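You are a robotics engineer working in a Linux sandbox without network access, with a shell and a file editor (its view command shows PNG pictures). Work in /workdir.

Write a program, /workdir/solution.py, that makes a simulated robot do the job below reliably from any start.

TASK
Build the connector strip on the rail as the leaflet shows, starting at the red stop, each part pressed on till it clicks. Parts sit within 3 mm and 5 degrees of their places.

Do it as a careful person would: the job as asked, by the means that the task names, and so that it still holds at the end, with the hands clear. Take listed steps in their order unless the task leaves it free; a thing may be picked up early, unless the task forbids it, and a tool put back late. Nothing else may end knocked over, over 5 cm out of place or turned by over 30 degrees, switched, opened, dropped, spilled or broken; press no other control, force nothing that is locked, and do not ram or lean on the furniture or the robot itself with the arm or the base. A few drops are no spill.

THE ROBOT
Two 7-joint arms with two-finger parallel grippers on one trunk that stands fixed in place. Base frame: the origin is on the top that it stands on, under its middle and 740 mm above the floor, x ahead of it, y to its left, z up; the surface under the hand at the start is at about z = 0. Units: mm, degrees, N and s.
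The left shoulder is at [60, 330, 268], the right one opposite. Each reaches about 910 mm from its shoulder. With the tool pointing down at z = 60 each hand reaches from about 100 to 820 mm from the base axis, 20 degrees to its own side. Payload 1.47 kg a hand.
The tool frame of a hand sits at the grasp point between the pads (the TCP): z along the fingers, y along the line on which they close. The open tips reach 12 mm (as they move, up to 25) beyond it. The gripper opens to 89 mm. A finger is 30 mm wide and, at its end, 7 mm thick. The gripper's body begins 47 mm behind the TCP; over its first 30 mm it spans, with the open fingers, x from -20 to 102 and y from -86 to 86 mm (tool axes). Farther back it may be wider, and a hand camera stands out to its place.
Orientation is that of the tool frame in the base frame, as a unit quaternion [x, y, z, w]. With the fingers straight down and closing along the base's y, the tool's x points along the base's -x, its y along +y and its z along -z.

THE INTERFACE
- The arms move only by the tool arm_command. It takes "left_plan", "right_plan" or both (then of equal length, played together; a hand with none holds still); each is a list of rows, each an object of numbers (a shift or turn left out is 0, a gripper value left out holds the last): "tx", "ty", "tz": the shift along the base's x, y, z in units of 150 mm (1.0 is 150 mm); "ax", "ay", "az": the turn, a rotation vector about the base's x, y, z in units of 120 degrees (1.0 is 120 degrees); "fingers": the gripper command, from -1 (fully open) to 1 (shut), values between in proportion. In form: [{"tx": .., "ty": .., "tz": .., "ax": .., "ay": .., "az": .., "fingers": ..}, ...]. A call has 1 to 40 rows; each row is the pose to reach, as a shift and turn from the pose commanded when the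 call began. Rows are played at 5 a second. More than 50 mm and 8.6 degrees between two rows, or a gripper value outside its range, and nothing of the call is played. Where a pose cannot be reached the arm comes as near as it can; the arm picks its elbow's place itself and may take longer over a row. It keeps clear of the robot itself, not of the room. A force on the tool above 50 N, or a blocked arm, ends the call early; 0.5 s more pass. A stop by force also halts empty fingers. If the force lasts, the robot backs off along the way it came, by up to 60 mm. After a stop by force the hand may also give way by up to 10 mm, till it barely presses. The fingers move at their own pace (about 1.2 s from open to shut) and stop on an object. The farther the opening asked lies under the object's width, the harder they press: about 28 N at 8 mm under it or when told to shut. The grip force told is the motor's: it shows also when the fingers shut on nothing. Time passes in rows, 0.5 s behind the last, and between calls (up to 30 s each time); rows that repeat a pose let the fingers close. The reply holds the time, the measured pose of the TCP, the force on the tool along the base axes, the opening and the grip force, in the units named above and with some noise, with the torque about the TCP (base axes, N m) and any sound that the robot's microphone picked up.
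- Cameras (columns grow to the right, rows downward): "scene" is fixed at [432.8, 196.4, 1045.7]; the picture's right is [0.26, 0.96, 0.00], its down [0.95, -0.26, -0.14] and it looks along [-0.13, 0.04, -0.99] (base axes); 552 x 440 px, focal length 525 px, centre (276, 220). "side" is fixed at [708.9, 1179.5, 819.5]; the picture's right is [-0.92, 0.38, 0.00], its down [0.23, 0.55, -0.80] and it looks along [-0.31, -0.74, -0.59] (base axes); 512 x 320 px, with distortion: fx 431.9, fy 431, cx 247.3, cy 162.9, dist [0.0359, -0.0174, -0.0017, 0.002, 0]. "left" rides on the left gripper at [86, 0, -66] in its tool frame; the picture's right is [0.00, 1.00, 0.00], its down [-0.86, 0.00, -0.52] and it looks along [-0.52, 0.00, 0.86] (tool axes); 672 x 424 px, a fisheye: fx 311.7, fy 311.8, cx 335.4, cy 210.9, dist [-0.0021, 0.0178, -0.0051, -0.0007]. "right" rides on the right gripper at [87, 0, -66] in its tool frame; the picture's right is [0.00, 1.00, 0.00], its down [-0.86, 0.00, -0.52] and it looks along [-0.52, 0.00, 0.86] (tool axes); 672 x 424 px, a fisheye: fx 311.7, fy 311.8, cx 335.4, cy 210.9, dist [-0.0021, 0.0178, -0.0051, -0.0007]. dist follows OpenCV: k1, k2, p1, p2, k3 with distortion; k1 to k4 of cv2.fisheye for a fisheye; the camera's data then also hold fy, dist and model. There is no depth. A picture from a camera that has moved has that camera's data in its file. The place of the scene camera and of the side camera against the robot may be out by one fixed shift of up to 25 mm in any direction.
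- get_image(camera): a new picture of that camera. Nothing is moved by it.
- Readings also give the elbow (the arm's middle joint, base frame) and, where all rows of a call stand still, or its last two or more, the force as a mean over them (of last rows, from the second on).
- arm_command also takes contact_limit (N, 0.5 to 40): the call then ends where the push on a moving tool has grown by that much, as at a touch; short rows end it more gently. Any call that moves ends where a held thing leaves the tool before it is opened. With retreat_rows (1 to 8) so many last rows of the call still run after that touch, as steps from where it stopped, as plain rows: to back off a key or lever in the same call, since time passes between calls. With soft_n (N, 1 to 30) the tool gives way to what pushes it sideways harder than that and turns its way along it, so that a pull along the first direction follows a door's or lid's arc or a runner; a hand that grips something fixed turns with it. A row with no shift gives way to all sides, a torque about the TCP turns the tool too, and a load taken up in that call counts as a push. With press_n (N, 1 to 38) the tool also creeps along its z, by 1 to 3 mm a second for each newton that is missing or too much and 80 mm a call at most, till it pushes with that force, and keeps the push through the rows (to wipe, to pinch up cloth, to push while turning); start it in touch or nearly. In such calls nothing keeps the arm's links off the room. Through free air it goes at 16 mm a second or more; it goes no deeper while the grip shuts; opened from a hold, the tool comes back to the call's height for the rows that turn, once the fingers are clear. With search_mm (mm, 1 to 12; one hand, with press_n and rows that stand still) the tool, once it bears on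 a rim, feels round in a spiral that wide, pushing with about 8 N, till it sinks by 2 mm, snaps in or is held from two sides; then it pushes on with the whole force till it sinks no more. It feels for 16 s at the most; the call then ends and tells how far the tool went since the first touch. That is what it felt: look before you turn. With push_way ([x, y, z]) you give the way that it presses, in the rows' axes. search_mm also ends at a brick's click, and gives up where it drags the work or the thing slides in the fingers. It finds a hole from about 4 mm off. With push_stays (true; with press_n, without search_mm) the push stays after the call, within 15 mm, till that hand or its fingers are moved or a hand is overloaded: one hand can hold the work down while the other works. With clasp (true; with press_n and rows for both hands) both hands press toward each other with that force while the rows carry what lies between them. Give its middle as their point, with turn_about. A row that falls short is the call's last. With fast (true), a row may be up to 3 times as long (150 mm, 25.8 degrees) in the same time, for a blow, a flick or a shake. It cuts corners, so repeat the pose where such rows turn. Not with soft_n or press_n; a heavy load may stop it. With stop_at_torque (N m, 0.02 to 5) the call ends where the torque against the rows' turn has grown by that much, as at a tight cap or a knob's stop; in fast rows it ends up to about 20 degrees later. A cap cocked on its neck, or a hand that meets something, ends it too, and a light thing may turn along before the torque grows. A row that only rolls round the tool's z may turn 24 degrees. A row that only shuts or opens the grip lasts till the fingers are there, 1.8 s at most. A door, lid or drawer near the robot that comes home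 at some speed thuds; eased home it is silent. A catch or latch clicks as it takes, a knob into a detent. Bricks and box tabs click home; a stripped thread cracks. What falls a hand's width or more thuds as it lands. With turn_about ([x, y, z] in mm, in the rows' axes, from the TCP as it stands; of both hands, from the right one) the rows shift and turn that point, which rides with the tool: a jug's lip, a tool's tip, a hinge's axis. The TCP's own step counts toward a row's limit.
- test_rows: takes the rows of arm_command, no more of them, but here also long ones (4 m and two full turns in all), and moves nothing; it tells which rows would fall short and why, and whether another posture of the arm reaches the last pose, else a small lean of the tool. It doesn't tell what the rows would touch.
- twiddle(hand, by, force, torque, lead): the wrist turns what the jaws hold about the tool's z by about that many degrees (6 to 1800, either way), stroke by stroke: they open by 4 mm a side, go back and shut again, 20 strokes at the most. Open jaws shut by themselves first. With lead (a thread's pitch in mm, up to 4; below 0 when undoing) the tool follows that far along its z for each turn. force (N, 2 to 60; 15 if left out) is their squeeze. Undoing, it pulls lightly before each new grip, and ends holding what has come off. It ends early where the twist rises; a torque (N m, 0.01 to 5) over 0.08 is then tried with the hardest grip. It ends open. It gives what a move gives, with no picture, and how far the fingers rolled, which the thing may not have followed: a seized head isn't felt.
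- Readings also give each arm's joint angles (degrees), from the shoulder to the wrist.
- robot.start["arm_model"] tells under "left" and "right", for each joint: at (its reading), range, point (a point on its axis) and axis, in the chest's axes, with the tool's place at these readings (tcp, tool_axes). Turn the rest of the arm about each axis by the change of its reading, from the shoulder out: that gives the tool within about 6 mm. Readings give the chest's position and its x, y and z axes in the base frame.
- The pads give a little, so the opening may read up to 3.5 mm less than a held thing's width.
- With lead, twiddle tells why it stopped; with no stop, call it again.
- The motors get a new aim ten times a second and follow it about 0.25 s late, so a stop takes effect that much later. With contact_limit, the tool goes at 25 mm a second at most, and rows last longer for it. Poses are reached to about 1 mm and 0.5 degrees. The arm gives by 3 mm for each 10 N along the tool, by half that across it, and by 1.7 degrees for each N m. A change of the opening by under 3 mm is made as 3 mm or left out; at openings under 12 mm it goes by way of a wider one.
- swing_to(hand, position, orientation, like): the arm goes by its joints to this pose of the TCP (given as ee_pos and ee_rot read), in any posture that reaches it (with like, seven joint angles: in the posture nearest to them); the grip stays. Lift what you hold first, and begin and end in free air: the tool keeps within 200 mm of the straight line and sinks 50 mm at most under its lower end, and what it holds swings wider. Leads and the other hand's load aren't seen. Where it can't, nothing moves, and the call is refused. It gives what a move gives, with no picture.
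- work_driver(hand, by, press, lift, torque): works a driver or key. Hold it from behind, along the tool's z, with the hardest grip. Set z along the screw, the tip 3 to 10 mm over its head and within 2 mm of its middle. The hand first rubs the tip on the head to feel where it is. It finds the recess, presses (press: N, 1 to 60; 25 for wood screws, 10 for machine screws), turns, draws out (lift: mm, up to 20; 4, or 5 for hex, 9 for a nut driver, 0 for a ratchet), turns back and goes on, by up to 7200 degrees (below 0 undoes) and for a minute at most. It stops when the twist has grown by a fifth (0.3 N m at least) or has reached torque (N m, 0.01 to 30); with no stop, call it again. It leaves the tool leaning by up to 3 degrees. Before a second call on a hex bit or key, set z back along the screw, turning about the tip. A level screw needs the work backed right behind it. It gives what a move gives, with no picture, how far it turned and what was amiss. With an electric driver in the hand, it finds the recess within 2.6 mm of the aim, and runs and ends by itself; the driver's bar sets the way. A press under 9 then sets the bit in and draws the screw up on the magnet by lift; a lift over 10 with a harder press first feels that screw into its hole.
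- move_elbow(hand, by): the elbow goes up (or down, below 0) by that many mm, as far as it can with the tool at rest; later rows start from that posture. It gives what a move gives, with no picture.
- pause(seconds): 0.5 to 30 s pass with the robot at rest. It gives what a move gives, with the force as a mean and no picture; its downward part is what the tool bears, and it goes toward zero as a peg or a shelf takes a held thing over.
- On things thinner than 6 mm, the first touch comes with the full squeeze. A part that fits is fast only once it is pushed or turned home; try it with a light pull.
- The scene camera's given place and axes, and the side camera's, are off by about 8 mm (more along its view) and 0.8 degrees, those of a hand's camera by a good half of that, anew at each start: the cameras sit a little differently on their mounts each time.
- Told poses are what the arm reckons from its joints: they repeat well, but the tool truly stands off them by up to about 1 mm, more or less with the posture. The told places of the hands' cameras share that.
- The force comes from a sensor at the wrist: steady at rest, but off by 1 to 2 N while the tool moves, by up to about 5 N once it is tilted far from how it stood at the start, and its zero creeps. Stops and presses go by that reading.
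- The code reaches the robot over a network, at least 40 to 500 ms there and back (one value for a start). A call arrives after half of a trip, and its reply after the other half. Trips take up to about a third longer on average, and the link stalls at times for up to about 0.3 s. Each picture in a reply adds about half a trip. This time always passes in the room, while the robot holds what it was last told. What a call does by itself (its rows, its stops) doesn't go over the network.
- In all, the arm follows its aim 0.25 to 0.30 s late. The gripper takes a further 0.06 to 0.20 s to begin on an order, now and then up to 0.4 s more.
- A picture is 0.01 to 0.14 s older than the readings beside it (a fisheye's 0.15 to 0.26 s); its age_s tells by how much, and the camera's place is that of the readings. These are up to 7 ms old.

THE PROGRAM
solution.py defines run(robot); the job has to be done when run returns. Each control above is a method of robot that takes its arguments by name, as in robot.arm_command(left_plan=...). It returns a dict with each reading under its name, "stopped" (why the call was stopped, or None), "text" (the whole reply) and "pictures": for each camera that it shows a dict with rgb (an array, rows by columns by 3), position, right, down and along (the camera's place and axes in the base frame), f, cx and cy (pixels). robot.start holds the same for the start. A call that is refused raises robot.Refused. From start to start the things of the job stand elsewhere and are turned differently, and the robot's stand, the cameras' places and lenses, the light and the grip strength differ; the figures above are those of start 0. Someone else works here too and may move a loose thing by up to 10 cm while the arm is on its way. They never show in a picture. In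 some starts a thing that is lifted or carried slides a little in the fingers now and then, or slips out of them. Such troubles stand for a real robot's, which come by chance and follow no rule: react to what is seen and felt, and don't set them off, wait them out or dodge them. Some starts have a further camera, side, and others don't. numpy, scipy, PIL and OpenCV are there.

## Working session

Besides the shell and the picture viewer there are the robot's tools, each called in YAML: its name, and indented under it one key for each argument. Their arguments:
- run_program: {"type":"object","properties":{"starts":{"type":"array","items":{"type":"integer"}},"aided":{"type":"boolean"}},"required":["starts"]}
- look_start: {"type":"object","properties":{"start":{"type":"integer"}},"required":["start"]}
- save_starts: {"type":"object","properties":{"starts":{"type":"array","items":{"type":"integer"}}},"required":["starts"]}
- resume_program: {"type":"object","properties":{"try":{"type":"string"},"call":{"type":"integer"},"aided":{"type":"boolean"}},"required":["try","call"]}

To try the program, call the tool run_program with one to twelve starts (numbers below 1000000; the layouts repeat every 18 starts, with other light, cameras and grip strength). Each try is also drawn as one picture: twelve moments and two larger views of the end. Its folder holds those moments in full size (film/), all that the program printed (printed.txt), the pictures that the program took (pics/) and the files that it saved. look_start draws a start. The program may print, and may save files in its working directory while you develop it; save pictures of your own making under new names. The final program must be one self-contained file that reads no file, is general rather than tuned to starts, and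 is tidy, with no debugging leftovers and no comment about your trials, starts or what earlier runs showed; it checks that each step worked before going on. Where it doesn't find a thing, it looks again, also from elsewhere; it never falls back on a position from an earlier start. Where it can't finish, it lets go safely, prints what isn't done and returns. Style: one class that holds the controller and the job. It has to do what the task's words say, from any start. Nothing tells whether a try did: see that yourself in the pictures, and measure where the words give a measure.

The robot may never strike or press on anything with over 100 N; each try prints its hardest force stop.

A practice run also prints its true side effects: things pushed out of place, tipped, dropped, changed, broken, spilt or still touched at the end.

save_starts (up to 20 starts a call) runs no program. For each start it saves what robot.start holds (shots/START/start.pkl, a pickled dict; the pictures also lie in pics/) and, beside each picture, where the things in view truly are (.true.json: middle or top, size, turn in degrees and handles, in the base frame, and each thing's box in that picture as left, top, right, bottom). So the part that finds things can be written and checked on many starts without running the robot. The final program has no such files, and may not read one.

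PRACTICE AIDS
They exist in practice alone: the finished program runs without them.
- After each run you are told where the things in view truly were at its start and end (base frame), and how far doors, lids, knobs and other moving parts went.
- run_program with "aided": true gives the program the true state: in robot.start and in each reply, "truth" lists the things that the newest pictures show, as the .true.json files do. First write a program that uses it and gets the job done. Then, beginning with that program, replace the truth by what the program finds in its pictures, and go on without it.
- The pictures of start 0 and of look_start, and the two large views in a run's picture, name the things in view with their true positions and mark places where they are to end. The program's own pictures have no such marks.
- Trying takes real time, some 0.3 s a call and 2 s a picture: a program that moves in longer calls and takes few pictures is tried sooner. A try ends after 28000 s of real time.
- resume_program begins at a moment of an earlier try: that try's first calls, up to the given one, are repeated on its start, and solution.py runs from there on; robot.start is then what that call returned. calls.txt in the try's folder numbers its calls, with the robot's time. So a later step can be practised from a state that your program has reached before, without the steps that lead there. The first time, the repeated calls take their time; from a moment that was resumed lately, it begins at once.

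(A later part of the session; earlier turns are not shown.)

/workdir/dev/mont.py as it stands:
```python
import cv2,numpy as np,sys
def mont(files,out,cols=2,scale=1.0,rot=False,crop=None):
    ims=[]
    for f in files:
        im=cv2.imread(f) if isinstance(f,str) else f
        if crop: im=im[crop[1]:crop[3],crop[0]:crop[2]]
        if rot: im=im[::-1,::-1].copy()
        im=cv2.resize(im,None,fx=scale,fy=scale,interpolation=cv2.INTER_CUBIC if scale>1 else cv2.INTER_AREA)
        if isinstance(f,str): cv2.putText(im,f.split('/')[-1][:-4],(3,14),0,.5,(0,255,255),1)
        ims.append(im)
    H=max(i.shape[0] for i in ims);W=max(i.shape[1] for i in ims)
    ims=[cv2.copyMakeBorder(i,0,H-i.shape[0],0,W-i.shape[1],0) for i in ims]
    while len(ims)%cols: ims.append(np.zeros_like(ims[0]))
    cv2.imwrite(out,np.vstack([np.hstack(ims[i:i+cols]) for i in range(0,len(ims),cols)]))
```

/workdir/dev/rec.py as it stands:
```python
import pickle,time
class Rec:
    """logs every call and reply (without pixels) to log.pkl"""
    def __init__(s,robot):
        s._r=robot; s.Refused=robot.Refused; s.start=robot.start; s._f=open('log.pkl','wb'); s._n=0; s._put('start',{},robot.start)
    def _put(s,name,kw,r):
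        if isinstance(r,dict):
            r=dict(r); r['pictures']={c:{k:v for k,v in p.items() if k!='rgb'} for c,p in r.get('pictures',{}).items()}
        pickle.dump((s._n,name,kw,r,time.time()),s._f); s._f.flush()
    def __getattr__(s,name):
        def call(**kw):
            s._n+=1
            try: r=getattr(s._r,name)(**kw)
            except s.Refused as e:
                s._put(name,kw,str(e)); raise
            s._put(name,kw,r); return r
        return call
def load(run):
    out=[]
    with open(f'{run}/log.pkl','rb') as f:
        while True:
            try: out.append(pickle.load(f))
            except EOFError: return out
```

```bash
cd /workdir && cat src/35_look.py
```

```text
    # Looking

    def picture(self, camera, picture=None, backdrop=None):
        """A new view, or one of a given picture, in which the robot and the leaflet are hidden."""
        picture = picture or self.robot.get_image(camera=camera)["pictures"][camera]
        view = make_view(picture)
        if camera in self.calibrations:
            view.pose = self.correction(camera) @ view.told @ self.calibrations[camera].mount
        things = [self.trunk()] + [self.arm_solids(hand, 4) for hand in HANDS if hand != camera]
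        if camera in HANDS:
            view.joints, opening, tool = self.joints(camera), self.opening(camera), self.pose(camera)
            half, tip = opening / 2, tip_reach(opening)
            finger = np.array([(-16.5, 16.5, half - 1, half + 10, tip - 22, tip + 1.5),
                               (-17, 17, half - 1, half + 22, tip - 50, tip - 18),
                               (-22, 22, half - 3, half + 45, -110, tip - 48)])
            things += [solids(finger, tool), solids(finger, tool @ turn("z", 180)),
                       solids([(-30, 30, -65, 65, -140, -47)], tool)]
            things.append(self.arm_solids(camera, 4)[:12])
        if self.leaflet is not None:
            things.append(self.furniture()[-1:])
        if backdrop is not None:
            subtract(view, backdrop)
        elif self.holder is not None:
            cover = np.vstack([solids([RAIL, SCALE], self.rail), self.strip()])
            discount(view, solids([HOLDER], self.rail @ self.holder), cover, (-1, 0, 1), 0.035, "mat")
            discount(view, solids([PLATE], self.rail), cover, (0, 1, 0), 0.55, "black")
        view.screens = np.vstack(things)
        hide(view, view.screens)
        return view

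    def viewpoints(self, hand, target, ranges, slants):
        """Stations from which this hand's camera has a spot in the clear part of its picture."""
        lens = frame((0, 1, 0), (-0.518, 0, 0.855), (86, 0, -66)) @ turn("x", 10)
        goals = [shift(target) @ turn("z", heading) @ turn("x", 180 - slant) @ turn("z", roll)
                 @ shift(0, 0, -reach) @ np.linalg.inv(lens)
                 for reach in ranges for slant in slants
                 for heading in range(0, 360, 60 if slant else 360) for roll in range(0, 360, 45)]
        things = self.obstacles(hand)
        screens = np.vstack([self.trunk(), self.furniture()])
        found = self.stations(hand, goals, np.zeros(3), self.opening(hand), things, 22)
        for station in found:
            station.eye = (station.pose @ lens)[:3, 3]
        return [station for station in found
                if not blocked(station.eye, 0.8 * target + 0.2 * station.eye, screens, 12)]

    def visit(self, stations):
        """Goes to the cheapest of the stations that there is a way to, and returns it."""
        for station in sorted(stations, key=lambda station: station.cost)[:6]:
            if self.travel(station.hand, station.joints):
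                return station
        return None

    def sight(self, hand, backdrop=None):
        """A view through the hand's camera once it has come to rest."""
        self.act("pause", seconds=0.5)
        return self.picture(hand, backdrop=backdrop)

    def look_at(self, hand, target, ranges, slants=(0, 25)):
        """A view of a spot through this hand's camera; None if the arm cannot get there."""
        return self.visit(self.viewpoints(hand, target, ranges, slants)) and self.sight(hand)

    def views_around(self, hand, target, ranges, slants):
        """Views of a spot, each as unlike the ones before as is convenient."""
        stations, visited = self.viewpoints(hand, target, ranges, slants), []
        costs = [station.cost for station in stations]
        while True:
            for station, cost in zip(stations, costs):
                novelty = min([np.linalg.norm(station.eye - other.eye) / 50 + np.linalg.norm(
                    difference(station.pose, other.pose)[1]) / 30 for other in visited], default=0)
                station.cost = 0.6 * cost - novelty + 0.3 * np.abs(station.joints - self.joints(hand)).max()
            visited.append(self.visit(stations))
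            if visited[-1] is None:
                return
            yield self.sight(hand)

    def first_views(self):
        """Views from the start, then from both hands raised and turned this way and that."""
        pictures = self.robot.start["pictures"]
        views = {camera: self.picture(camera, picture) for camera, picture in pictures.items()}
        for hand in HANDS:
            rise = shift(0, 0, max(0, 370 - self.pose(hand)[2, 3]))
            self.move(hand, rise @ self.pose(hand), 45, opening=FULL_OPENING)
        yield from sorted(views.items())
        for hand in HANDS:
            home = self.pose(hand)
            away = -np.sign(self.joints(hand)[6]) * self.arms[hand].axes[6, 2]
            for roll in (0, 70, 140):
                self.move(hand, home @ turn("z", roll * away) @ turn("y", 35), 45, rest=2)
                yield hand, self.picture(hand)
            self.move(hand, home @ turn("z", 140 * away), 45)
            yield "scene", self.picture("scene")

    def find_rail(self):
        """Finds the rail and the leaflet roughly."""
        looks, hand_views = looks_of_fixtures(), []
        for camera, view in self.first_views():
            hand_views += [view] * (camera in HANDS)
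            if self.rail is None:
                rail, mark = locate([view], looks["rail"], shift(350), (400, 600, 180), self.random)
                self.rail = rail if mark > 0.66 else None
            if self.rail is not None and len(hand_views) > 1:
                leaflet, mark = locate(hand_views, looks["leaflet"], self.rail @ shift(0, 260),
                                       (300, 160, 40), self.random)
                if mark > 0.7:
                    self.leaflet = leaflet
                    return self.choose_parking()
        raise Setback("the rail or the leaflet was not found")

    def find_holder(self, hand):
        """Finds the holder from above, then its slots from close by."""
        for spot in ((150, 60, 0), (-150, 60, 0), (0, -100, 0)):
            view = self.look_at(hand, carry(self.rail, spot), (340,))
            if view is None:
                continue
            hide(view, self.jigs(), ("pale", "black"), 3)
            holder, mark = locate([view], looks_of_fixtures()["holder"], self.rail @ shift(spot),
                                  (300, 250, 90), self.random)
            if mark < 0.6:
                continue
            for slants in ((0,), (20,), (35,)):
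                close = self.look_at(hand, holder[:3, 3], (200,), slants)
                pose = close and find_slots(close, holder)
                if pose is not None:
                    self.holder = np.linalg.inv(self.rail) @ pose
                    return [view, close]
        raise Setback("the holder was not found")

    def calibrate(self, hand):
        """Finds how this hand's camera sits on its mount, how its joint readings err and the rail's
        exact place as this arm reckons it, from the plate's four screws seen from several sides."""
        self.set_fingers(hand, FULL_OPENING)
        views = [self.look_at(hand, self.rail[:3, 3], (330,))]
        if views[0] is None:
            raise Setback(f"the {hand} hand cannot look at the rail")
        if not self.calibrations:
            self.rail, _ = locate(views, looks_of_fixtures()["rail"], self.rail, (60, 60, 10), self.random)
        for view in itertools.islice(self.views_around(hand, self.rail[:3, 3], (190, 240), (0, 18, 36)), 12):
            views.append(view)
            found = len(views) > 6 and adjust_arm(self.arms[hand], views, self.pose(hand), self.rail, self.random)
            if found:
                for each, pose in zip(views, found.cameras):
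                    each.pose = pose
                self.calibrations[hand] = found
                self.backdrops = self.backdrops or [(hand, each) for each in views[1:6]]
                return
        raise Setback(f"the {hand} hand's camera could not be checked on the rail's screws")

    def wanted(self):
        """The kinds of the parts that are not home yet and whose place is not known."""
        kinds = [step[0] for step in STEPS[self.done:]]
        for part in self.loose + [self.held] * (self.held is not None):
            if part.kind in kinds:
                kinds.remove(part.kind)
        return kinds

    def mask_fixtures(self, view):
        """Hides the rail, the plate and the holder's rim and slots in their own colours."""
        holder, (x0, x1, y0, y1, _, top) = self.rail @ self.holder, HOLDER
        screws = np.repeat(PLATE_SCREWS, 2, axis=1) + (-4, 4, -4, 4, -3, 0)
        hide(view, solids([RAIL, SCALE, *screws], self.rail), ("pale",), 2)
        hide(view, solids([PLATE, RAIL], self.rail), ("black",), 2)
        hide(view, solids([STOP], self.rail), margin=2)
        slots = [(along - length / 2, along + length / 2, -width / 2, width / 2, top - 1, top)
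                 for along, length, width, *_ in (form.slot for form in SHAPES.values() if form.slot)]
        hide(view, solids([HOLDER, HOLDER_LUGS], holder), ("pale", "black"), 2.5,
             solids([(x0 + 3, x1 - 3, y0 + 3, y1 - 3, top, top + 0.1)], holder))
        hide(view, solids(slots, holder), ("black",), 2)

    def mask_surroundings(self, view):
        """Hides what could be taken for a loose part: fixtures, the strip, what is off the bench."""
        if not view.subtracted:
            self.mask_fixtures(view)
        left, right, front, back = BENCH
        hide(view, self.strip(), margin=2)
        hide(view, solids([(-9e4, left + 25, -9e4, 9e4, -9, 1), (right - 25, 9e4, -9e4, 9e4, -9, 1),
                           (-9e4, 9e4, -9e4, front + 15, -9, 1), (-9e4, 9e4, back - 25, 9e4, -9, 1)],
                          self.rail))
        if self.held is not None:
            held = solids(SHAPES[self.held.kind].boxes, self.tips(self.working), 5)
            view.screens = np.vstack([view.screens, held])
            hide(view, held)

    def agreement(self, view, kind, pose):
        """How much of a part at this pose would show, and how much of that has its colours."""
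        pixels = project(view, carry(pose, corners(SHAPES[kind].boxes).reshape(-1, 3)))
        if not in_picture(view, pixels).all():
            return 0.0, 0.0
        eye, (rows, columns) = view.pose[:3, 3], np.nonzero(silhouette(view, kind, pose))
        points = eye + rays(view, np.column_stack([columns, rows])) * (np.linalg.norm(pose[:3, 3] - eye) - 25)
        labels = view.labels[rows, columns]
        shown = labels[(labels != HIDDEN) & ~blocked(eye, points, np.vstack([view.screens, self.strip()]))]
        return len(shown) / max(len(labels), 1), np.isin(shown, own_colours(kind)).sum() / max(len(shown), 1)

    def notice(self, view, measured=None):
        """Brings the list of loose parts up to date with what this view shows; returns what
        may be a part but lies in no usual way."""
        self.mask_surroundings(view)
        eye, explained = view.pose[:3, 3], np.zeros(view.labels.shape, np.uint8)
        for part in list(self.loose):
            shown, agrees = self.agreement(view, part.kind, part.pose)
            reach = np.linalg.norm(middle_of(part) - eye)
            plain = (part is not measured and reach < min(520, 2.2 * eye[2]) and middle_of(part)[2] < 36
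                     and (part.pose[2, 2] < 0.99 or part.kind != "marker tag")
                     and not blocked(eye, middle_of(part), self.others(part), 8))
            if plain and shown > 0.6 and agrees < 0.4:
                self.forget(part)
            elif not plain or shown < 0.85 or agrees > 0.7 and reach > 0.6 * part.reach:
                explained |= silhouette(view, part.kind, part.pose)
        explained = cv2.dilate(explained, np.ones((5, 5), np.uint8)) > 0
        kinds, suspects = {step[0] for step in STEPS[self.done:]}, []
        for colour in sorted({SHAPES[kind].colour for kind in kinds}):
            same = sorted(kind for kind in kinds if SHAPES[kind].colour == colour)
            own = (view.labels == COLOURS.index(colour)) & ~explained
            own = cv2.morphologyEx(own.astype(np.uint8), cv2.MORPH_OPEN, np.ones((3, 3), np.uint8))
            count, blobs, sizes, centres = cv2.connectedComponentsWithStats(own)
            for number in range(1, count):
                spot = on_level(view, centres[number], 10)
                reach = np.linalg.norm(spot - eye)
                area = sizes[number, cv2.CC_STAT_AREA] * (reach / view.focal[0]) ** 2
                if not 120 < area < 7000 or reach > 560 or eye[2] < 0.5 * reach:
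                    continue
                blob = blobs == number
                blob |= (cv2.dilate(blob.astype(np.uint8), np.ones((3, 3), np.uint8),
                                    iterations=int(13 * view.focal[0] / reach)) > 0
                         ) & np.isin(view.labels, own_colours(same[0])[1:]) & ~explained
                part = match_blob(window_on(view, blob, 25), same)
                if part is None:
                    continue
                part = loose_part(part.kind, part.pose, part.mark, reach)
                if part.mark > 0.68 and self.agreement(view, part.kind, part.pose)[0] > 0.6:
                    self.record(part)
                else:
                    suspects.append(part)
        return suspects

    def record(self, part):
        """Adds a part to the list, in place of what was thought to lie there."""
        self.loose = [other for other in self.loose
                      if np.linalg.norm(middle_of(other) - middle_of(part))
                      > (24 if SHAPES[other.kind].colour == SHAPES[part.kind].colour else 10)] + [part]
        same = [other for other in self.loose if other.kind == part.kind]
        if len(same) > [step[0] for step in STEPS[self.done:]].count(part.kind):
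            self.forget(max(same, key=lambda other: other.reach / 1000 - other.mark
                            - 0.15 * (other is part)))

    def forget(self, part):
        self.loose = [other for other in self.loose if other is not part]

    def look_over(self, target, ranges, slants):
        """A view of a spot through the camera of a hand that gets there, or None."""
        for hand in sorted(HANDS, key=lambda hand: hand != self.working):
            if self.viewpoints(hand, target, ranges, slants):
                self.use(hand)
                view = self.look_at(hand, target, ranges, slants)
                if view is not None:
                    return view
        return None

    def sweep(self, near, ranges, slants):
        """Views of the whole bench, from a spot outward."""
        cells = carry(self.rail, patch(-500, 500, -260, 400, 0, 55))
        cells = cells[distance(cells + UP * 10, np.vstack([self.furniture(), self.trunk()])) > 12]
        while len(cells):
            cell = cells[np.linalg.norm(cells - near, axis=1).argmin()]
            gaps = np.linalg.norm(cells - cell, axis=1)
            crowd = cells[gaps < 170]
            view = self.look_over(crowd.mean(0) if len(crowd) > 3 else cell, ranges, slants)
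            cells = cells[gaps > 60]
            if view is not None:
                eye, around = view.pose[:3, 3], cells[:, None] + rim(0, 0, 0, 0, 8, 30, 1)
                clear = in_picture(view, project(view, around)) & ~blocked(eye, around, view.screens)
                cells = cells[~clear.all(1) | (np.linalg.norm(cells - eye, axis=1) > 1.35 * ranges[0])]
                yield view

    def survey(self, near, suspects=()):
        """Looks for the missing parts near a spot; at first, and whenever the next step has no
        part, all over the bench."""
        suspects, by_rail = list(suspects), self.surveyed and distance(near, self.jigs()[:1]) < 90
        self.dismissed = [spot for spot in self.dismissed if np.linalg.norm(spot - near) > 100]
        for ranges, slants in (((340,), (0, 22)), ((230,), (20, 40))) if self.wanted() else ():
            for count, view in enumerate(self.sweep(near, ranges, slants)):
                suspects = self.notice(view) + suspects
                if self.surveyed and count < 2:
                    self.follow_up(suspects, near, 220, 1, 0.6)
                    if by_rail and not count:
                        self.search_rail()
                    self.follow_up(suspects, near, 220, 2, 0)
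                if not self.wanted() or self.surveyed and count and self.candidates():
                    self.surveyed = True
                    return
            by_rail = self.surveyed = True
            self.follow_up(suspects, near, 900, 4, 0.25)
            if self.candidates():
                return

    def candidates(self):
        """The known parts for the next step, the readiest first."""
        seat = self.seat(self.done)[:3, 3]
        return sorted((part for part in self.loose if part.kind == STEPS[self.done][0]), key=lambda part: (
            part.pose[2, 2] < 0.99, part.reach > 150, np.linalg.norm(middle_of(part) - seat)))

    def wanted_like(self, kind):
        """The missing kinds that have the colour of this one."""
        return sorted({other for other in self.wanted() if SHAPES[other].colour == SHAPES[kind].colour})

    def follow_up(self, suspects, near, within, most, least_mark):
        """Inspects the likeliest of the suspects round a spot that could be a missing part."""
        for suspect in sorted(suspects, key=lambda part: np.linalg.norm(middle_of(part) - near) - 700 * part.mark):
            spot, kinds = middle_of(suspect), self.wanted_like(suspect.kind)
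            known = self.dismissed + [middle_of(part) for part in self.loose
                                      if SHAPES[part.kind].colour == SHAPES[suspect.kind].colour]
            if (most and kinds and suspect.mark >= least_mark and np.linalg.norm(spot - near) < within
                    and all(np.linalg.norm(spot - other) > 30 for other in known)):
                self.dismissed.append(spot)
                self.inspect(suspect, kinds)
                most -= 1

    def search_rail(self):
        """Looks for missing parts on and beside the rail, by what has changed since it was bare."""
        if not self.wanted():
            return
        self.use(self.backdrops[0][0])
        self.set_fingers(self.working, FULL_OPENING)
        views = [self.sight(hand, view) for hand, view in self.backdrops if self.travel(hand, view.joints)]
        for kind in sorted(set(self.wanted())) if len(views) > 1 else ():
            if kind in self.wanted():
                self.identify(views, loose_part(kind, self.rail), self.wanted_like(kind), (150, 62, 48))

    def screened(self, view, part):
        """The view, told what else may stand in front of a part."""
        screens = np.vstack([view.screens, self.jigs(), self.strip(), self.others(part)])
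        return Record(**{**vars(view), "screens": screens})

    def is_unsure(self, part):
        """Whether a part was seen poorly, or is so near something else that it may rest on it."""
        things = np.vstack([self.jigs(), self.strip(), self.trunk(), self.furniture(), self.others(part)])
        return not part.inspected and (
            part.mark < 0.76 or distance(carry(part.pose, EDGES[part.kind][0]), things).min() < 3)

    def windows_on(self, views, part, radii):
        """For each view: the pixels of a part's colours round it that no other part explains."""
        spot, colours = middle_of(part), own_colours(part.kind)
        alike = [other for other in self.loose if set(own_colours(other.kind)) & set(colours)]
        for view in views:
            self.mask_surroundings(view)
            for other in alike:
                mask = silhouette(view, other.kind, other.pose).astype(np.uint8)
                view.labels[cv2.dilate(mask, None, iterations=2) > 0] = HIDDEN
        for radius in radii:
            windows = []
            for view in views:
                off = np.cross(rays(view, all_pixels(view)), spot - view.pose[:3, 3])
                blob = (np.linalg.norm(off, axis=-1) < radius) & np.isin(view.labels, colours)
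                blob = cv2.morphologyEx(blob.astype(np.uint8), cv2.MORPH_OPEN, None)
                _, pieces, sizes, _ = cv2.connectedComponentsWithStats(blob)
                sizes = np.r_[0, sizes[1:, cv2.CC_STAT_AREA]]
                if sizes.max() > 80:
                    blob = sizes[pieces] >= sizes.max() * (1 if radius > 100 else 0.03)
                    windows.append(window_on(self.screened(view, part), blob, 70))
            if len(windows) < 2:
                return []
            spot = meeting_point(windows)
        return windows

    def nests(self):
        """The kinds and poses of parts that have dropped into the next seat or into their slots."""
        return [(STEPS[self.done][0], shift(1.5 * UP) @ self.seat(self.done))] + [
            (kind, self.slot(kind)) for kind, _, _ in STEPS[self.done:] if SHAPES[kind].slot]

    def inspect(self, part, kinds):
        """Measures a part, or what may be one of these kinds, from several sides; puts what
        is found on the list in its place."""
        part.inspected, sight = True, (middle_of(part), (165, 210), (0, 20, 40))
        counts = {hand: len(self.viewpoints(hand, *sight)) for hand in HANDS}
        hand = max(HANDS, key=lambda hand: min(counts[hand], 25) + 8 * (hand == self.working))
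        if counts[hand] < 2:
            return
        self.use(hand)
        views = list(itertools.islice(self.views_around(hand, *sight), 4))
        if len(views) > 1:
            self.forget(part)
            self.identify(views, part, kinds, (62, 48))

    def identify(self, views, part, kinds, radii):
        """Lists what the views show of these kinds, within so many mm of a guess."""
        for kind, nest in self.nests():
            if kind in kinds and np.linalg.norm((nest[:3, 3] - middle_of(part))[:2]) < radii[0] - 25:
                pose, support = fit_resting([self.screened(view, part) for view in views], kind, nest)
                if support > 0.55 and np.abs(difference(nest, pose)).max() < 3:
                    return self.record(loose_part(kind, pose, support))
        windows = self.windows_on(views, part, radii)
        found = windows and match_windows(windows, kinds, [part] * (part.kind in kinds), self.random)
        if found and found.mark > 0.55:
            self.record(loose_part(found.kind, come_to_rest(found.kind, found.pose), found.mark))
```

```bash
cd /workdir && cat src/40_grasp.py
```

```text
    # Choosing grips and places

    def holds(self, hand, poses, grips, without, spare=0.0, slanting=False):
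        """Stations for every grip on a part at every pose, each marked with both. The hand
        comes from straight above or, slanting, along its fingers."""
        things, found = self.obstacles(hand, without), []
        for width in {grip.width for grip in grips} if poses else ():
            pairs = [(pose, grip) for pose in poses for grip in grips if grip.width == width]
            goals = np.array([shift(UP * spare) @ pose @ grip.tool for pose, grip in pairs])
            away = (0.3 * UP - 0.75 * goals[:, :3, 2] if slanting else UP) * HOVER
            for station in self.stations(hand, goals, away, width + GAPE, things):
                station.place, station.grip = pairs[station.index]
                station.spare = spare
                station.cost += station.grip.cost + 0.5 * slanting
                found.append(station)
        return found

    def picks(self, part, grips):
        """All the ways in which a hand can take a part where it is."""
        found = []
        for hand, slanting in itertools.product(HANDS, (False, True)):
            left = [grip for grip in grips if not any(p.hand == hand and p.grip is grip for p in found)]
            found += self.holds(hand, [part.pose, part.pose @ turn("z", 180)], left, None, 0.0, slanting)
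        return found

    def free_places(self, part, rest, near, count):
        """Poses for a part that rests in a given way at clear spots of the bench: those that
        have served before, then new ones, mostly near a given spot."""
        known = [place for way, place in self.good_places if way == round(rest[2, 2])][-8:]
        spots = near + self.random.normal(0, 190, (count * 15, 3))
        places = known + [shift(x, y) @ turn("z", self.random.uniform(0, 360)) for x, y, _ in spots]
        spots = np.array(places)[:, :3, 3]
        left, right, front, back = BENCH
        local = carry(np.linalg.inv(self.rail), spots)[:, :2]
        clear = ((local > (left + 130, front + 100)) & (local < (right - 130, back))).all(1)
        things = self.obstacles(self.working, part)[2:]
        clear &= np.minimum(distance(spots + UP * 5, things), distance(spots + UP * 90, things)) > 58
        return [Record(level=place, pose=place @ rest) for place, free in zip(places, clear) if free][:count]

    def free_slots(self, part, any_that_fits):
        """Poses for a part that stands in the holder: in its own slot, or also in longer ones."""
        owners = PINNED[PINNED.index(part.kind):] if any_that_fits and part.kind in PINNED else [None]
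        poses, others = [self.slot(part.kind, owner) for owner in owners], self.others(part)
        return [Record(level=None, pose=pose) for pose in poses
                if not len(others) or distance(carry(pose, EDGES[part.kind][0]), others).min() > 0]

    def remember(self, target):
        """Notes the places on a target's way to the seat, to be tried first next time."""
        while target.then is not None:
            if target.level is not None and all(target.level is not place for _, place in self.good_places):
                self.good_places.append((round(target.pose[2, 2]), target.level))
            target = target.then

    def hand_cost(self, hand, before):
        return 1.5 * (hand != before) + 1.5 * (hand not in self.calibrations)

    def transfers(self, part, picks, targets, spare):
        """For each pick the best put with its hand and grip at one of the targets, cheapest
        first. A target is a pose with the cost of the rest of the way and the hand for it."""
        found = []
        for hand in HANDS:
            own = sorted((pick for pick in picks if pick.hand == hand), key=lambda pick: pick.cost)
            grips = [grip for grip in {id(pick.grip): pick.grip for pick in own}.values()
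                     if any((target.pose @ grip.tool)[2, 2] < -0.2 for target in targets)][:14]
            puts = self.holds(hand, [target.pose for target in targets], grips, part, spare)
            for put in puts:
                put.target = next(target for target in targets if target.pose is put.place)
                put.cost += put.target.cost + self.hand_cost(put.target.hand or hand, hand)
            for pick in own:
                options = [Record(pick=pick, put=put, cost=pick.cost + put.cost
                                  + 0.5 * np.abs(pick.joints - put.joints).max()
                                  + np.linalg.norm(pick.pose[:3, 3] - put.pose[:3, 3]) / 350)
                           for put in puts if put.grip is pick.grip]
                found += sorted(options, key=lambda option: option.cost)[:1]
        return sorted(found, key=lambda option: option.cost)

    def plan(self, part, step):
        """The ways to bring a part nearer to its seat, best first: straight there if it stands,
        else stood up on the bench or in the holder, else laid where that can be done."""
        kind, twin = part.kind, turn("z", 180)
        upright, handling = seating_grips(kind), handling_grips(kind)
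        standing = [grip for grip in handling if grip.stands]
        seat = self.seat(step)
        near = (2 * seat[:3, 3] + part.pose[:3, 3]) / 3
        picks = self.picks(part, upright + handling)

        def from_here(targets, spare, grips):
            usable = [pick for pick in picks if any(pick.grip is grip for grip in grips)]
            options = self.transfers(part, usable, targets, spare)
            return sorted(options, key=lambda option: option.cost
                          + self.hand_cost(option.pick.hand, self.working))

        def by_way_of(places, grips, targets, spare):
            """Those of the places from which a target can be reached, as targets themselves."""
            poses = [place.pose for place in places]
            onward = [pick for hand in HANDS for pick in self.holds(hand, poses, grips, part)]
            useful = []
            for option in self.transfers(part, onward, targets, spare):
                place = next(place for place in places if place.pose is option.pick.place)
                if not hasattr(place, "then"):
                    place.cost, place.hand, place.then = option.cost, option.pick.hand, option.put.target
                    useful.append(place)
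            return useful[:20]

        home = [Record(pose=seat, cost=0.0, hand=None, then=None)]
        options = from_here(home, 0.0, upright) if step == self.done else []
        spare = SHORT_OF_SLOT if SHAPES[kind].slot else 0.0
        for count in (25, 70, 200) if picks else ():
            if options:
                break
            places = (self.free_slots(part, count > 25) if spare
                      else self.free_places(part, np.eye(4), near, count))
            stands = by_way_of(places, upright, home, 0.0)
            stands += [Record(**{**vars(stand), "pose": stand.pose @ twin}) for stand in stands]
            options = from_here(stands, spare, handling + upright)
            if not options and stands:
                places = self.free_places(part, resting_poses(kind)[0], near, 2 * count)
                options = from_here(by_way_of(places, standing, stands, spare), 0.0, handling)
        return options
```

```bash
cd /workdir && cat src/50_handle.py
```

```text
    # Handling

    def measure_loose(self, hand, part):
        """Measures a loose part from where the hand is, and returns the view."""
        view = self.sight(hand)
        screened = self.screened(view, part)
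        pose, support = fit_resting([screened], part.kind, part.pose)
        if support < 0.5 and part.inspected and distance(middle_of(part), self.jigs()[:1]) < 70:
            support, pose = self.agreement(screened, part.kind, part.pose)[1], part.pose
        if support < 0.5:
            self.forget(part)
            self.notice(view)
            raise Setback("the part is not where it was")
        part.pose = pose
        return view

    def fit_held(self, hand, view, pose):
        """Fits the held part to a view as it can sink and turn between the pads."""
        tool = self.pose(hand)
        pose, support = fit([view], self.held.kind, tool @ pose, (0.5, 0.3, 4, 0.5, 5, 0.5), tool, 4)
        return np.linalg.inv(tool) @ pose, support

    def measure_held(self, hand, view):
        """Follows a part that hangs plumb by how it shows between the fingers; true if it has slid."""
        held, best = self.held, (0.0, None)
        spots = corners(SHAPES[held.kind].boxes[0])[0]
        before = project(view, carry(self.pose(hand) @ held.seen, spots))
        for drop in (0, 4, 8, 12):
            seen, support = self.fit_held(hand, view, shift(0, 0, drop) @ held.seen)
            slide = seen @ np.linalg.inv(held.seen)
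            if (np.abs(project(view, carry(self.pose(hand) @ seen, spots)) - before).max() < 4
                    or (carry(seen, spots) - carry(held.seen, spots))[:, 2].mean() < -0.5):
                support, slide = support + 0.12, None
            best = max(best, (support, slide), key=lambda result: result[0])
        support, slide = best
        if slide is None or support < max(0.5, 0.75 * held.support):
            return False
        held.seen, held.pose = slide @ held.seen, slide @ held.pose
        return True

    def is_clear(self, station, goal, things):
        """Whether the open hand keeps off some things on its way down to a pose."""
        poses = np.array([shift(station.away * share) @ goal for share in (0, 0.1, 0.25, 0.5, 1)])
        return not len(things) or self.hand_room(poses, station.grip.width + GAPE, things).min() > 0

    def pick(self, part, station):
        """Takes up a loose part with the station's grip; false if there is no way to it."""
        hand, grip = station.hand, station.grip
        self.use(hand)
        self.set_fingers(hand, grip.width + GAPE)
        if not self.travel(hand, station.joints):
            return False
        part.pose = station.place
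        self.notice(self.measure_loose(hand, part), part)
        if not self.is_clear(station, part.pose @ grip.tool, self.others(part)):
            raise Setback("something lies in the way of the fingers")
        self.shunned[hand].append(as_rows(station.pose))  # unless the grip succeeds
        if not self.move(hand, shift(0.5 * station.away) @ part.pose @ grip.tool):
            raise Setback("the hand cannot come down to the part")
        self.measure_loose(hand, part)
        goal = part.pose @ grip.tool
        self.settle(hand, shift(0.5 * station.away) @ goal, 0.7)
        if not self.move(hand, goal, 5, rest=1, contact_limit=6):
            part.inspected = False
            raise Setback("the fingers touched something on their way down")
        self.settle(hand, goal, 0.6)
        self.set_fingers(hand, 0)
        self.forget(part)
        if not -4.5 < self.opening(hand) - grip.width < 2:
            self.set_fingers(hand, max(grip.width, self.opening(hand)) + GAPE)
            raise Setback("the fingers missed the part")
        self.shunned[hand].pop()
        tool = self.pose(hand)
        pose = shift((goal[:3, 3] - tool[:3, 3]) @ tool[:3, :3] * (1, 0, 1)) @ np.linalg.inv(grip.tool)
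        self.held = Record(kind=part.kind, width=grip.width, pose=pose, seen=None)
        if min(pose[2, 2], tool[2, 2], key=abs) < -0.995:
            self.held.seen, self.held.support = self.fit_held(hand, self.sight(hand), pose)
        self.drive(hand, station.away, step=12)
        return True

    def let_go(self, hand, aside=np.zeros(3)):
        """Opens the fingers and lifts them clear, after a step aside if one is given."""
        width, self.held = self.held.width, None
        self.set_fingers(hand, width + GAPE)
        if aside.any():
            self.drive(hand, aside + UP * 2, step=2, rest=1)
        self.drive(hand, UP * HOVER, step=15)

    def tips(self, hand):
        """The pose of the held part."""
        return self.pose(hand) @ self.held.pose

    def holding_at(self, place):
        """The tool pose that has the held part at a pose."""
        return place @ np.linalg.inv(self.held.pose)

    def deliveries(self, hand, places, spare):
        """Stations for bringing the part, as it now lies in the fingers, to these poses."""
        grip = Record(tool=np.linalg.inv(self.held.pose), width=self.held.width, cost=0.0)
        return self.holds(hand, places, [grip], None, spare)

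    def deliver(self, station):
        """Carries the held part over its next place and makes sure that it can go down there;
        returns the station at which the arm then is."""
        hand, place, spare = station.hand, station.place, station.spare
        stations, places = [station], [place, place @ turn("z", 180)][:1 + (place[2, 2] > 0.99)]
        for _ in range(5):
            station = self.visit(stations)
            view = station and self.sight(hand)
            if view is None or self.held.seen is not None and self.measure_held(hand, view):
                stations = self.deliveries(hand, places, spare)
                continue
            self.notice(view)
            others, outer = self.others(None), carry(place, EDGES[self.held.kind][0])
            if not self.is_clear(station, shift(UP * spare) @ self.holding_at(station.place), others) or (
                    len(others) and distance(outer, others).min() < 0):
                raise Setback("something lies at the part's next place")
            return station
        raise Setback("there is no way to the part's next place")

    def set_down(self, hand, place):
        """Lowers the held part till it, or a finger, touches the bench."""
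        if not self.move(hand, shift(UP * 25) @ self.holding_at(place), 20):
            self.shunned[hand].append(as_rows(self.holding_at(place)))
            raise Setback("the hand cannot come down to the place")
        free = self.force(hand)[2]
        if not self.move(hand, shift(UP * 4) @ self.holding_at(place), 5, rest=1, contact_limit=6):
            if self.tips(hand)[2, 3] > place[2, 3] + 20:
                raise Setback("the part touched something on its way down")
        for by in (3.5, 1.2, 1.2, 1.2, 1.2, 2, 2, 2):
            self.drive(hand, -UP * by, step=2, rest=1)
            if self.force(hand)[2] > free + 1.2:
                break

    def put(self, station):
        """Sets the held part down on the bench or lets it drop into the holder."""
        hand, place = station.hand, station.place
        if station.spare:
            self.enter_slot(hand, place, station.spare)
        else:
            self.set_down(hand, place)
        self.loose.append(loose_part(self.held.kind, place))
        self.let_go(hand)

    def enter_slot(self, hand, place, spare):
        """Lowers the held part's pins into their slots, feeling round for them if need be;
        returns the force that reads while it hangs free."""
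        self.move(hand, shift(UP * 24) @ self.holding_at(place), 15)
        self.sight(hand)
        rings = [(0, 0)] + [(radius, angle) for radius, count in ((1.2, 6), (2.3, 10))
                            for angle in np.linspace(0, 360, count, endpoint=False)]
        for radius, angle in rings:
            aim = self.holding_at(place @ turn("z", angle) @ shift(radius) @ turn("z", -angle))
            self.settle(hand, shift(UP * 14.5) @ aim, 0.3)
            free = self.force(hand)
            for _ in range(3):
                height = self.tips(hand)[2, 3] - place[2, 3]
                self.drive(hand, -UP * min(height - spare, 4.5 if height > 13 else 2.5), step=1.5, rest=1)
                if self.force(hand)[2] > free[2] + 4:
                    break
            if self.tips(hand)[2, 3] < place[2, 3] + 9:
                return free
            self.drive(hand, UP * 5, step=3)
        raise Setback("the pins did not find their slots")

    def enter_rail(self, hand, place):
        """Lowers the held part beside its neighbour till its feet straddle the rail, and
        slides it up to the neighbour; returns the force that reads while it hangs free."""
        along, across = self.rail[:3, 0], self.rail[:3, 1]
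        self.settle(hand, shift(UP * 63 + along * 3.5) @ self.holding_at(place), 0.8)
        if not self.drive(hand, UP * -51, step=5, contact_limit=7):
            raise Setback("the part touched something on its way down")
        aside = 0.0
        for _ in range(6):
            self.settle(hand, shift(UP * 10 + along * 3 + across * aside) @ self.holding_at(place), 0.3)
            self.act("pause", seconds=0.5)
            free = self.force(hand)
            self.drive(hand, UP * -7.5, step=1.5, rest=2)
            if self.tips(hand)[2, 3] < place[2, 3] + 5.5:
                break
            force, torque = self.force(hand) - free, np.array(self.now[hand + "_torque"]) * 1000
            lever = self.pose(hand)[2, 3] - self.tips(hand)[2, 3]
            aside += 1.1 * np.sign(torque @ along - lever * (force @ across))
            self.drive(hand, UP * 7.5, step=3)
        else:
            raise Setback("the feet did not go over the rail")
        for by in (1.8, 1, 1, 1, 1, 1):
            self.drive(hand, -along * by, step=1, rest=1)
            if (self.force(hand) - free) @ along > 1.2:
                break
        return free + 1.5 * along

    def press(self, hand, free):
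        """Presses down by steps, giving way to the side, till a click is heard; then eases off."""
        floor = self.pose(hand)[2, 3] - 12
        for _ in range(14):
            force = self.force(hand) - free
            if self.clicked or force[2] > HARDEST_PRESS - 2 or self.pose(hand)[2, 3] < floor:
                break
            rise = min(9.0, HARDEST_PRESS - force[2])
            if not self.drive(hand, np.r_[force[:2], -rise] / STIFFNESS, step=1, rest=2):
                break
        for _ in range(3):
            load = self.force(hand)[2] - free[2]
            if load < 3:
                break
            self.drive(hand, UP * load / STIFFNESS[2], step=4, rest=2)

    def press_on_top(self, step):
        """Presses with the tips of the shut fingers on what stands in a step's seat; true if it clicks."""
        kind = STEPS[step][0]
        tools = [grip.tool for grip in seating_grips(kind)]
        for tool in tools:
            tool[2, 3] = SHAPES[kind].height + tip_reach(0) + 7
        self.clicked = False
        for hand in sorted(HANDS, key=lambda hand: hand != self.working):
            stations = self.stations(hand, self.seat(step) @ tools, UP * HOVER, 0.0, self.obstacles(hand))
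            if not stations:
                continue
            self.use(hand)
            self.set_fingers(hand, 0)
            station = self.visit(stations)
            if station is None:
                continue
            goal = self.seat(step) @ tools[station.index]
            self.settle(hand, shift(UP * 40) @ goal, 0.6)
            if self.move(hand, goal, 5, rest=2, contact_limit=6):
                self.press(hand, self.force(hand))
            self.drive(hand, UP * HOVER, step=15)
            break
        return self.clicked

    def fasten(self, station):
        """Presses the held part home and lets go of it."""
        hand, place, kind = station.hand, self.seat(self.done), self.held.kind
        place = max((place, place @ turn("z", 180)), key=lambda pose: pose[:3, 0] @ station.place[:3, 0])
        plugged, self.clicked = place[2, 3] > RAIL[5], False
        try:
            for _ in range(1 if plugged else 2):
                if not self.clicked:
                    self.press(hand, self.enter_slot(hand, place, 5) if plugged else self.enter_rail(hand, place))
            self.let_go(hand, 3 * self.rail[:3, 0])
            if not (self.clicked or self.press_on_top(self.done)):
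                self.loose.append(loose_part(kind, shift(UP) @ place, 0.5, 200.0))
                raise Setback("the part did not click")
        finally:
            self.done += self.clicked

    # Recovery

    def back_off(self, hand):
        """Lifts the hand out from between things, by the way that has the most room."""
        pose, opening, things = self.pose(hand), self.opening(hand), self.obstacles(hand, at_once=True)
        if pose[2, 3] > 150 and self.hand_room(pose, opening, things) > 20:
            return
        ways = HOVER * np.array([UP, 0.3 * UP - 0.75 * pose[:3, 2], -pose[:3, 2]])
        rooms = [min(10.0, self.hand_room(np.array([shift(way * share) @ pose for share in (0.3, 0.6, 1)]),
                                          opening, things).min()) for way in ways]
        self.drive(hand, ways[np.argmax(rooms)], step=10, contact_limit=20)

    def set_aside(self, hand):
        """Lets go of the held part just over a clear spot of the bench: upright if it hangs so
        and can stand, else turned so that it comes to lie flat."""
        held, rests = self.held, []
        balls = self.hand_balls(held.width + GAPE, held)
        for heading, tilt in [(0, 0), *itertools.product(range(0, 360, 45), (15, 30, 45, 58))]:
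            tool = turn("z", heading) @ turn("x", 180 - tilt) @ turn("z", -heading)
            part = tool @ held.pose
            lowest = (carry(tool, balls[:, :3])[:, 2] - balls[:, 3]).min()
            rest = shift(-part[0, 3], -part[1, 3], 1 - lowest) @ part
            stands = rest[2, 2] > 0.998 and SHAPES[held.kind].slot is None
            fall = carry(rest, corners(SHAPES[held.kind].boxes))[..., 2].min()
            rests.append((6 * (1 - max(abs(rest[2, 1]), stands)) + fall / 4 + tilt / 30, rest))
        spot = self.tips(hand)[:3, 3]
        for _, rest in sorted(rests, key=lambda pair: pair[0])[:12]:
            places = [place.pose for place in self.free_places(None, rest, spot, 80)]
            stations = self.deliveries(hand, places, 0.0)
            for station in stations:
                station.cost += np.linalg.norm(station.place[:2, 3] - spot[:2]) / 150
            station = self.visit(stations)
            if station is not None:
                self.set_down(hand, station.place)
                return self.let_go(hand)
        raise Setback("there is no way to put the part down")

    def rescue(self, part):
        """Takes a part in any way that it can be had and lays it on a clear spot; false if
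        there is none."""
        picks = self.picks(part, handling_grips(part.kind) + rescue_grips(part.kind, part.pose))
        picks.sort(key=lambda pick: pick.cost + self.hand_cost(pick.hand, self.working))
        if not any(self.pick(part, pick) for pick in picks[:5]):
            return False
        self.recover()
        return True

    def press_again(self):
        """Presses on the parts, the last one first, till those that came off have clicked again."""
        for step in reversed(range(self.done)):
            self.popped -= self.popped and self.press_on_top(step)
        self.popped = 0

    def free_hand(self):
        """Gets the working hand clear and empty."""
        hand = self.working
        self.back_off(hand)
        if self.held is not None:
            self.set_aside(hand)
        self.set_fingers(hand, FULL_OPENING)

    def recover(self):
        """Frees the hand, and looks for the parts that are not accounted for."""
        self.free_hand()
        spot = self.pose(self.working)[:3, 3] * (1, 1, 0)
        if self.wanted():
            self.survey(spot, [loose_part(kind, nest, 0.0, 200.0) for kind, nest in self.nests()
                               if np.linalg.norm(nest[:2, 3] - spot[:2]) < 70])

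    # The job

    def carry_out(self, part, options):
        """Does the best of the planned transfers that the arm has a way to; false if there is none."""
        for option in options[:5]:
            if self.pick(part, option.pick):
                self.remember(option.put.target)
                finish = self.put if option.put.target.then else self.fasten
                finish(self.deliver(option.put))
                return True
        return False

    def step_of(self, kind):
        """The last step that takes a part of this kind."""
        return max(step for step, (other, _, _) in enumerate(STEPS) if other == kind)

    def shut_in(self, part):
        """Whether the strip will have grown so near a part that it can hardly be taken any more."""
        step, done = self.step_of(part.kind), self.done
        if step <= done or distance(middle_of(part), self.strip(done, step)) > 130:
            return False
        self.done = step
        picks = self.picks(part, seating_grips(part.kind) + handling_grips(part.kind))
        self.done = done
        return len(picks) < 4

    def advance(self):
        """Brings a part one transfer nearer to its seat: one that the strip would shut in,
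        else one for the next step."""
        for part in [part for part in self.loose if self.is_unsure(part)]:
            self.inspect(part, [part.kind])
            self.survey(middle_of(part) * (1, 1, 0))
        for part in self.loose:
            if not part.vetted:
                part.vetted = True
                if self.shut_in(part) and (self.carry_out(part, self.plan(part, self.step_of(part.kind)))
                                           or self.rescue(part)):
                    return
        kind, seat, parts = STEPS[self.done][0], self.seat(self.done), self.candidates()
        if not parts:
            raise Setback(f"no {kind} was found")
        for part in parts:
            if (np.abs(carry(np.linalg.inv(seat), part.pose[:3, 3])) < (2.5, 2.5, 5)).all() and part.pose[2, 2] > 0.99:
                if self.press_on_top(self.done):
                    self.done += 1
                    return self.forget(part)
        if any(self.carry_out(part, self.plan(part, self.done)) for part in parts):
            return
        in_the_way = [other for other in self.loose if other.kind != kind and any(
            np.linalg.norm(middle_of(other) - middle_of(part)) < 75 for part in parts)]
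        if not any(self.rescue(part) for part in parts + in_the_way):
            parts[0].inspected, parts[0].mark = False, 0.5
            raise Setback(f"the {kind} cannot be reached")

    def prepare(self):
        """Finds the fixtures and the parts."""
        if self.leaflet is None:
            self.find_rail()
        middle = carry(self.rail, (80, 40, 0))
        hand = max(HANDS, key=lambda hand: len(self.viewpoints(hand, middle, (240,), (0, 25))))
        self.use(hand)
        views = self.find_holder(hand)
        self.loose.append(loose_part("partition plate", self.slot("partition plate")))
        for view in views:
            self.notice(view)
        self.survey(self.rail[:3, 3])

    def doubts(self):
        """The steps whose parts do not show in their places from above."""
        view, found = self.look_over(carry(self.rail, (0, 0, 50)), (230,), (0,)), []
        for step in range(self.done) if view else ():
            form = SHAPES[STEPS[step][0]]
            x, y = form.boxes[form.boxes[:, 5].argmax(), [1, 3]] - 1
            points = carry(self.seat(step), patch(-x, x, -y, y, form.height + 0.5, 1))
            labels = labels_at(view, points[~blocked(view.pose[:3, 3], points, self.strip(), 0.4)])
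            if np.isin(labels, own_colours(STEPS[step][0]) + [HIDDEN]).sum() < 0.15 * len(labels) - 5:
                found.append(step)
        return found

    def finish(self):
        """Leaves the hands empty and clear, and tells what is not done."""
        missing = list(range(self.done, len(STEPS)))
        chores = [self.free_hand, lambda: missing.extend(self.doubts()), lambda: self.park(self.working)]
        for chore in chores if self.working else ():
            try:
                chore()
            except (Setback, self.robot.Refused) as trouble:
                print(f"while finishing: {trouble}")
        for step in sorted(missing):
            print(f"not done: step {step + 1}, the {STEPS[step][0]}")
        if not missing:
            print("the strip is built: every part has clicked home")

    def build(self):
        """Does the steps in their order; after a setback it frees the hand and looks anew."""
        attempts, troubled = 0, False
        while ((self.done < len(STEPS) or self.popped) and attempts < PATIENCE
               and self.now["time_s"] < TIME_LIMIT):
            step = self.done
            try:
                if self.holder is None:
                    self.prepare()
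                elif troubled:
                    self.recover()
                troubled = False
                self.press_again() if self.popped else self.advance()
            except (Setback, self.robot.Refused) as trouble:
                self.report(trouble)
                troubled = True
            attempts = 0 if self.done > step else attempts + 1
            if attempts % 8 == 0:
                self.dismissed.clear()
                for hand, failures in itertools.product(HANDS, (self.refused, self.unreached, self.shunned)):
                    failures[hand].clear()
        self.finish()

    def report(self, trouble):
        print(f"step {self.done + 1}: {trouble}")


def run(robot):
    StripBuilder(robot).build()
```

```bash
cd /workdir && cat dev/ev.sh; for s in 104 112 114 119; do echo == $s; dev/ev.sh 030_start$s | grep -E "SETBACK|NOTE|END" | cut -c1-150; done; awk 'length>100' main.py | wc -l; awk 'length>110' main.py | wc -l; awk 'length>120' main.py | wc -l
```

```text
#!/bin/bash
# events of a run: dev/ev.sh 024_start37 [from to]
f=/workdir/runs/$1/trace.txt; [ -f $f ] || f=/workdir/runs/$1/printed.txt
grep -E "STEP|SETBACK|SLID|forget|record|pop|stopped|inspected|Error|END|NOTE" $f | awk -v a=${2:-0} -v b=${3:-99999} '{n=substr($1,2)+0; if(n>=a&&n<=b)print}' | sed -E "s/ t[0-9]+ r[0-9]+\]/]/; s/; the commanded.*//; s/\(the readings.*//; s/ +/ /g; s/ terminal//; s/\. / /g; s/\.\]/]/g" | cut -c1-130
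== 104
[64] NOTE inspect marker tag [ 240 -176 6] mark 0.86
[87] NOTE inspect red bridge [ 190 -285 4] mark 0.69
[101] NOTE inspect partition plate [ 299 -216 28] mark 0.81
[129] SETBACK the fingers missed the part
[134] NOTE inspect marker tag [ 238 -175 6] mark 0.95
[149] NOTE rescue marker tag [ 238 -175 10] up [-0 0.95 -0.31]
[175] NOTE search_rail ['end clamp']
[281] NOTE inspect red bridge [ 191 -285 4] mark 0.73
[351] NOTE inspect red bridge [ 191 -284 4] mark 0.74
[408] NOTE inspect blue bridge [ 360 -372 4] mark 0.68
[636] SETBACK the part slipped out of the fingers
[770] SETBACK there is no way to the part's next place
[779] SETBACK the part slipped out of the fingers
[1251] NOTE doubts []
[1255] END 13
== 112
[49] NOTE inspect red bridge [387 288 4] mark 0.82
[242] SETBACK the part touched something on its way down
[244] SETBACK the part slipped out of the fingers
[426] NOTE inspect earth [376 70 8] mark 0.75
[644] SETBACK the part slipped out of the fingers
[649] NOTE inspect earth [358 -13 8] mark 0.89
[938] SETBACK the part slipped out of the fingers
[1158] NOTE doubts []
[1161] END 13
== 114
[41] NOTE inspect blue bridge [242 -59 4] mark 0.76
[53] NOTE inspect red bridge [ 83 -119 4] mark 0.76
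[90] SETBACK there is no way to the part's next place
[862] SETBACK the fingers touched something on their way down
[864] NOTE inspect blue bridge [243 -59 9] mark 0.81
[1048] NOTE doubts []
[1052] END 13
== 119
[43] NOTE inspect blue bridge [ 110 -451 4] mark 0.75
[57] NOTE inspect earth [121 -10 7] mark 0.90
[559] SETBACK the part touched something on its way down
[574] NOTE inspect earth [ 381 -143 25] mark 0.74
[1066] NOTE doubts []
[1070] END 13
100
11
0
```

```bash
cd /workdir && grep -E "^\[(23[0-9]|24[0-6]) " runs/030_start112/trace.txt | cut -c1-190; echo; grep -E "^\[(54[5-9]|55[0-9]|56[0-2]) " runs/030_start119/trace.txt | cut -c1-190; echo; dev/ev.sh 030_start114 60 110; echo; dev/ev.sh 030_start104 740 790
```

```text
[242 t353 r421] SETBACK the part touched something on its way down
[244 t359 r429] swing_to ['stopped (left hand): the held thing left the tool; the commanded pose is now the measured one']
[244 t359 r429] SETBACK the part slipped out of the fingers

[559 t827 r995]    enter_rail at [34.4  0.2 34.1] F [ 0.  -0.8  1. ] T [ 0.13 -0.02  0.02]
[559 t827 r995] SETBACK the part touched something on its way down

[72] inspected fit001 red bridge [ 83.2 -119.1 3.3] up [-0 -1 -0.05] mark 0.88 err [ 0.2 -0.1 -0.7]
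[73] record red bridge [ 83 -119 4] mark 0.88 reach 150
[73] STEP 0 end clamp stand right 65>25 [105 138 6] [380 60 0]
[90] SETBACK there is no way to the part's next place

[770] SETBACK there is no way to the part's next place
[779] swing_to ['stopped (left hand): the held thing left the tool
[779] SETBACK the part slipped out of the fingers
[784] record earth [184 120 7] mark 0.89 reach 323
[784] STEP 7 earth stand left 60>30 [184 120 7] [348 -30 0]
```

```bash
cd /workdir && dev/ev.sh 030_start119 480 640; echo; grep -nE "^ *(55[3-9]|56[01])\b" runs/030_start119/calls.txt | cut -c1-200; echo; dev/ev.sh 030_start112 190 270;  grep -nE "^ *(23[5-9]|24[0-4])\b" runs/030_start112/calls.txt | cut -c1-200; cat dev/pv.py
```

```text
[512] STEP 7 earth stand right 60>30 [ 87 129 8] [200 198 0]
[536] STEP 7 earth seat right 0>0 [200 198 26] [ 195 -133 19]
[559] SETBACK the part touched something on its way down
[574] record earth [ 381 -143 25] mark 0.74 reach 335
[574] NOTE inspect earth [ 381 -143 25] mark 0.74
[587] inspected fit044 earth [ 381.7 -144.2 25.6] up [-0 0 1] mark 0.81 err [-0.3 -2.2 -0.4]
[588] record earth [ 382 -144 26] mark 0.81 reach 150
[588] STEP 7 earth seat left 0>0 [ 382 -144 26] [ 195 -133 19]

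553:553 816.2 s swing_to
554:554 818.4 s swing_to
555:555 820.8 s swing_to
556:556 821.9 s pause
557:557 822.0 s get_image
558:558 823.8 s arm_command
559:559 826.9 s arm_command
560:560 830.6 s arm_command
561:561 832.5 s swing_to

[190] STEP 1 phase seat left 0>0 [451 384 26] [315 250 19]
[224] STEP 2 phase stand left 30>60 [601 422 7] [434 451 0]
[242] SETBACK the part touched something on its way down
[244] swing_to ['stopped (left hand): the held thing left the tool
[244] SETBACK the part slipped out of the fingers
[249] record phase [434 374 8] mark 0.93 reach 329
[249] STEP 2 phase stand left 30>60 [434 374 8] [399 373 0]
235:235 342.3 s arm_command
236:236 344.3 s arm_command
237:237 345.9 s swing_to
238:238 348.2 s swing_to
239:239 349.2 s pause
240:240 349.3 s get_image
241:241 351.6 s arm_command
242:242 352.6 s arm_command
243:243 356.2 s arm_command
244:244 358.6 s swing_to
"""python dev/pv.py RUN scale crop(x0,y0,x1,y1|-) calls... : the pictures taken at or before these printed call numbers"""
import sys; sys.path[:0]=['/workdir/dev']
from rv import *
from mont import mont
run=rundir(sys.argv[1] if '_' in sys.argv[1] else int(sys.argv[1])); P=pics(run)
from rec import load
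base=int(os.environ.get('BASE',0)) if (os:=__import__('os')) else 0
F=[[p for p in P if p[0]+base<=int(c)][-1][2] for c in sys.argv[4:]]
crop=None if sys.argv[3]=='-' else tuple(map(int,sys.argv[3].split(',')))
s=float(sys.argv[2]); w=(crop[2]-crop[0] if crop else 672)*s
mont(F,'/workdir/tmp/a.png',min(len(F),int(1500//w)),s,crop=crop)
```

```bash
cd /workdir && python dev/pv.py 030_start119 1.1 - 557 574 && cp tmp/a.png tmp/b.png && python dev/pv.py 030_start112 1.1 - 240 249 && python -c "
import cv2,numpy as np
a=cv2.imread('/workdir/tmp/a.png');b=cv2.imread('/workdir/tmp/b.png');cv2.imwrite('/workdir/tmp/a.png',np.vstack([b,a]))"
```

```text
(no output)
```

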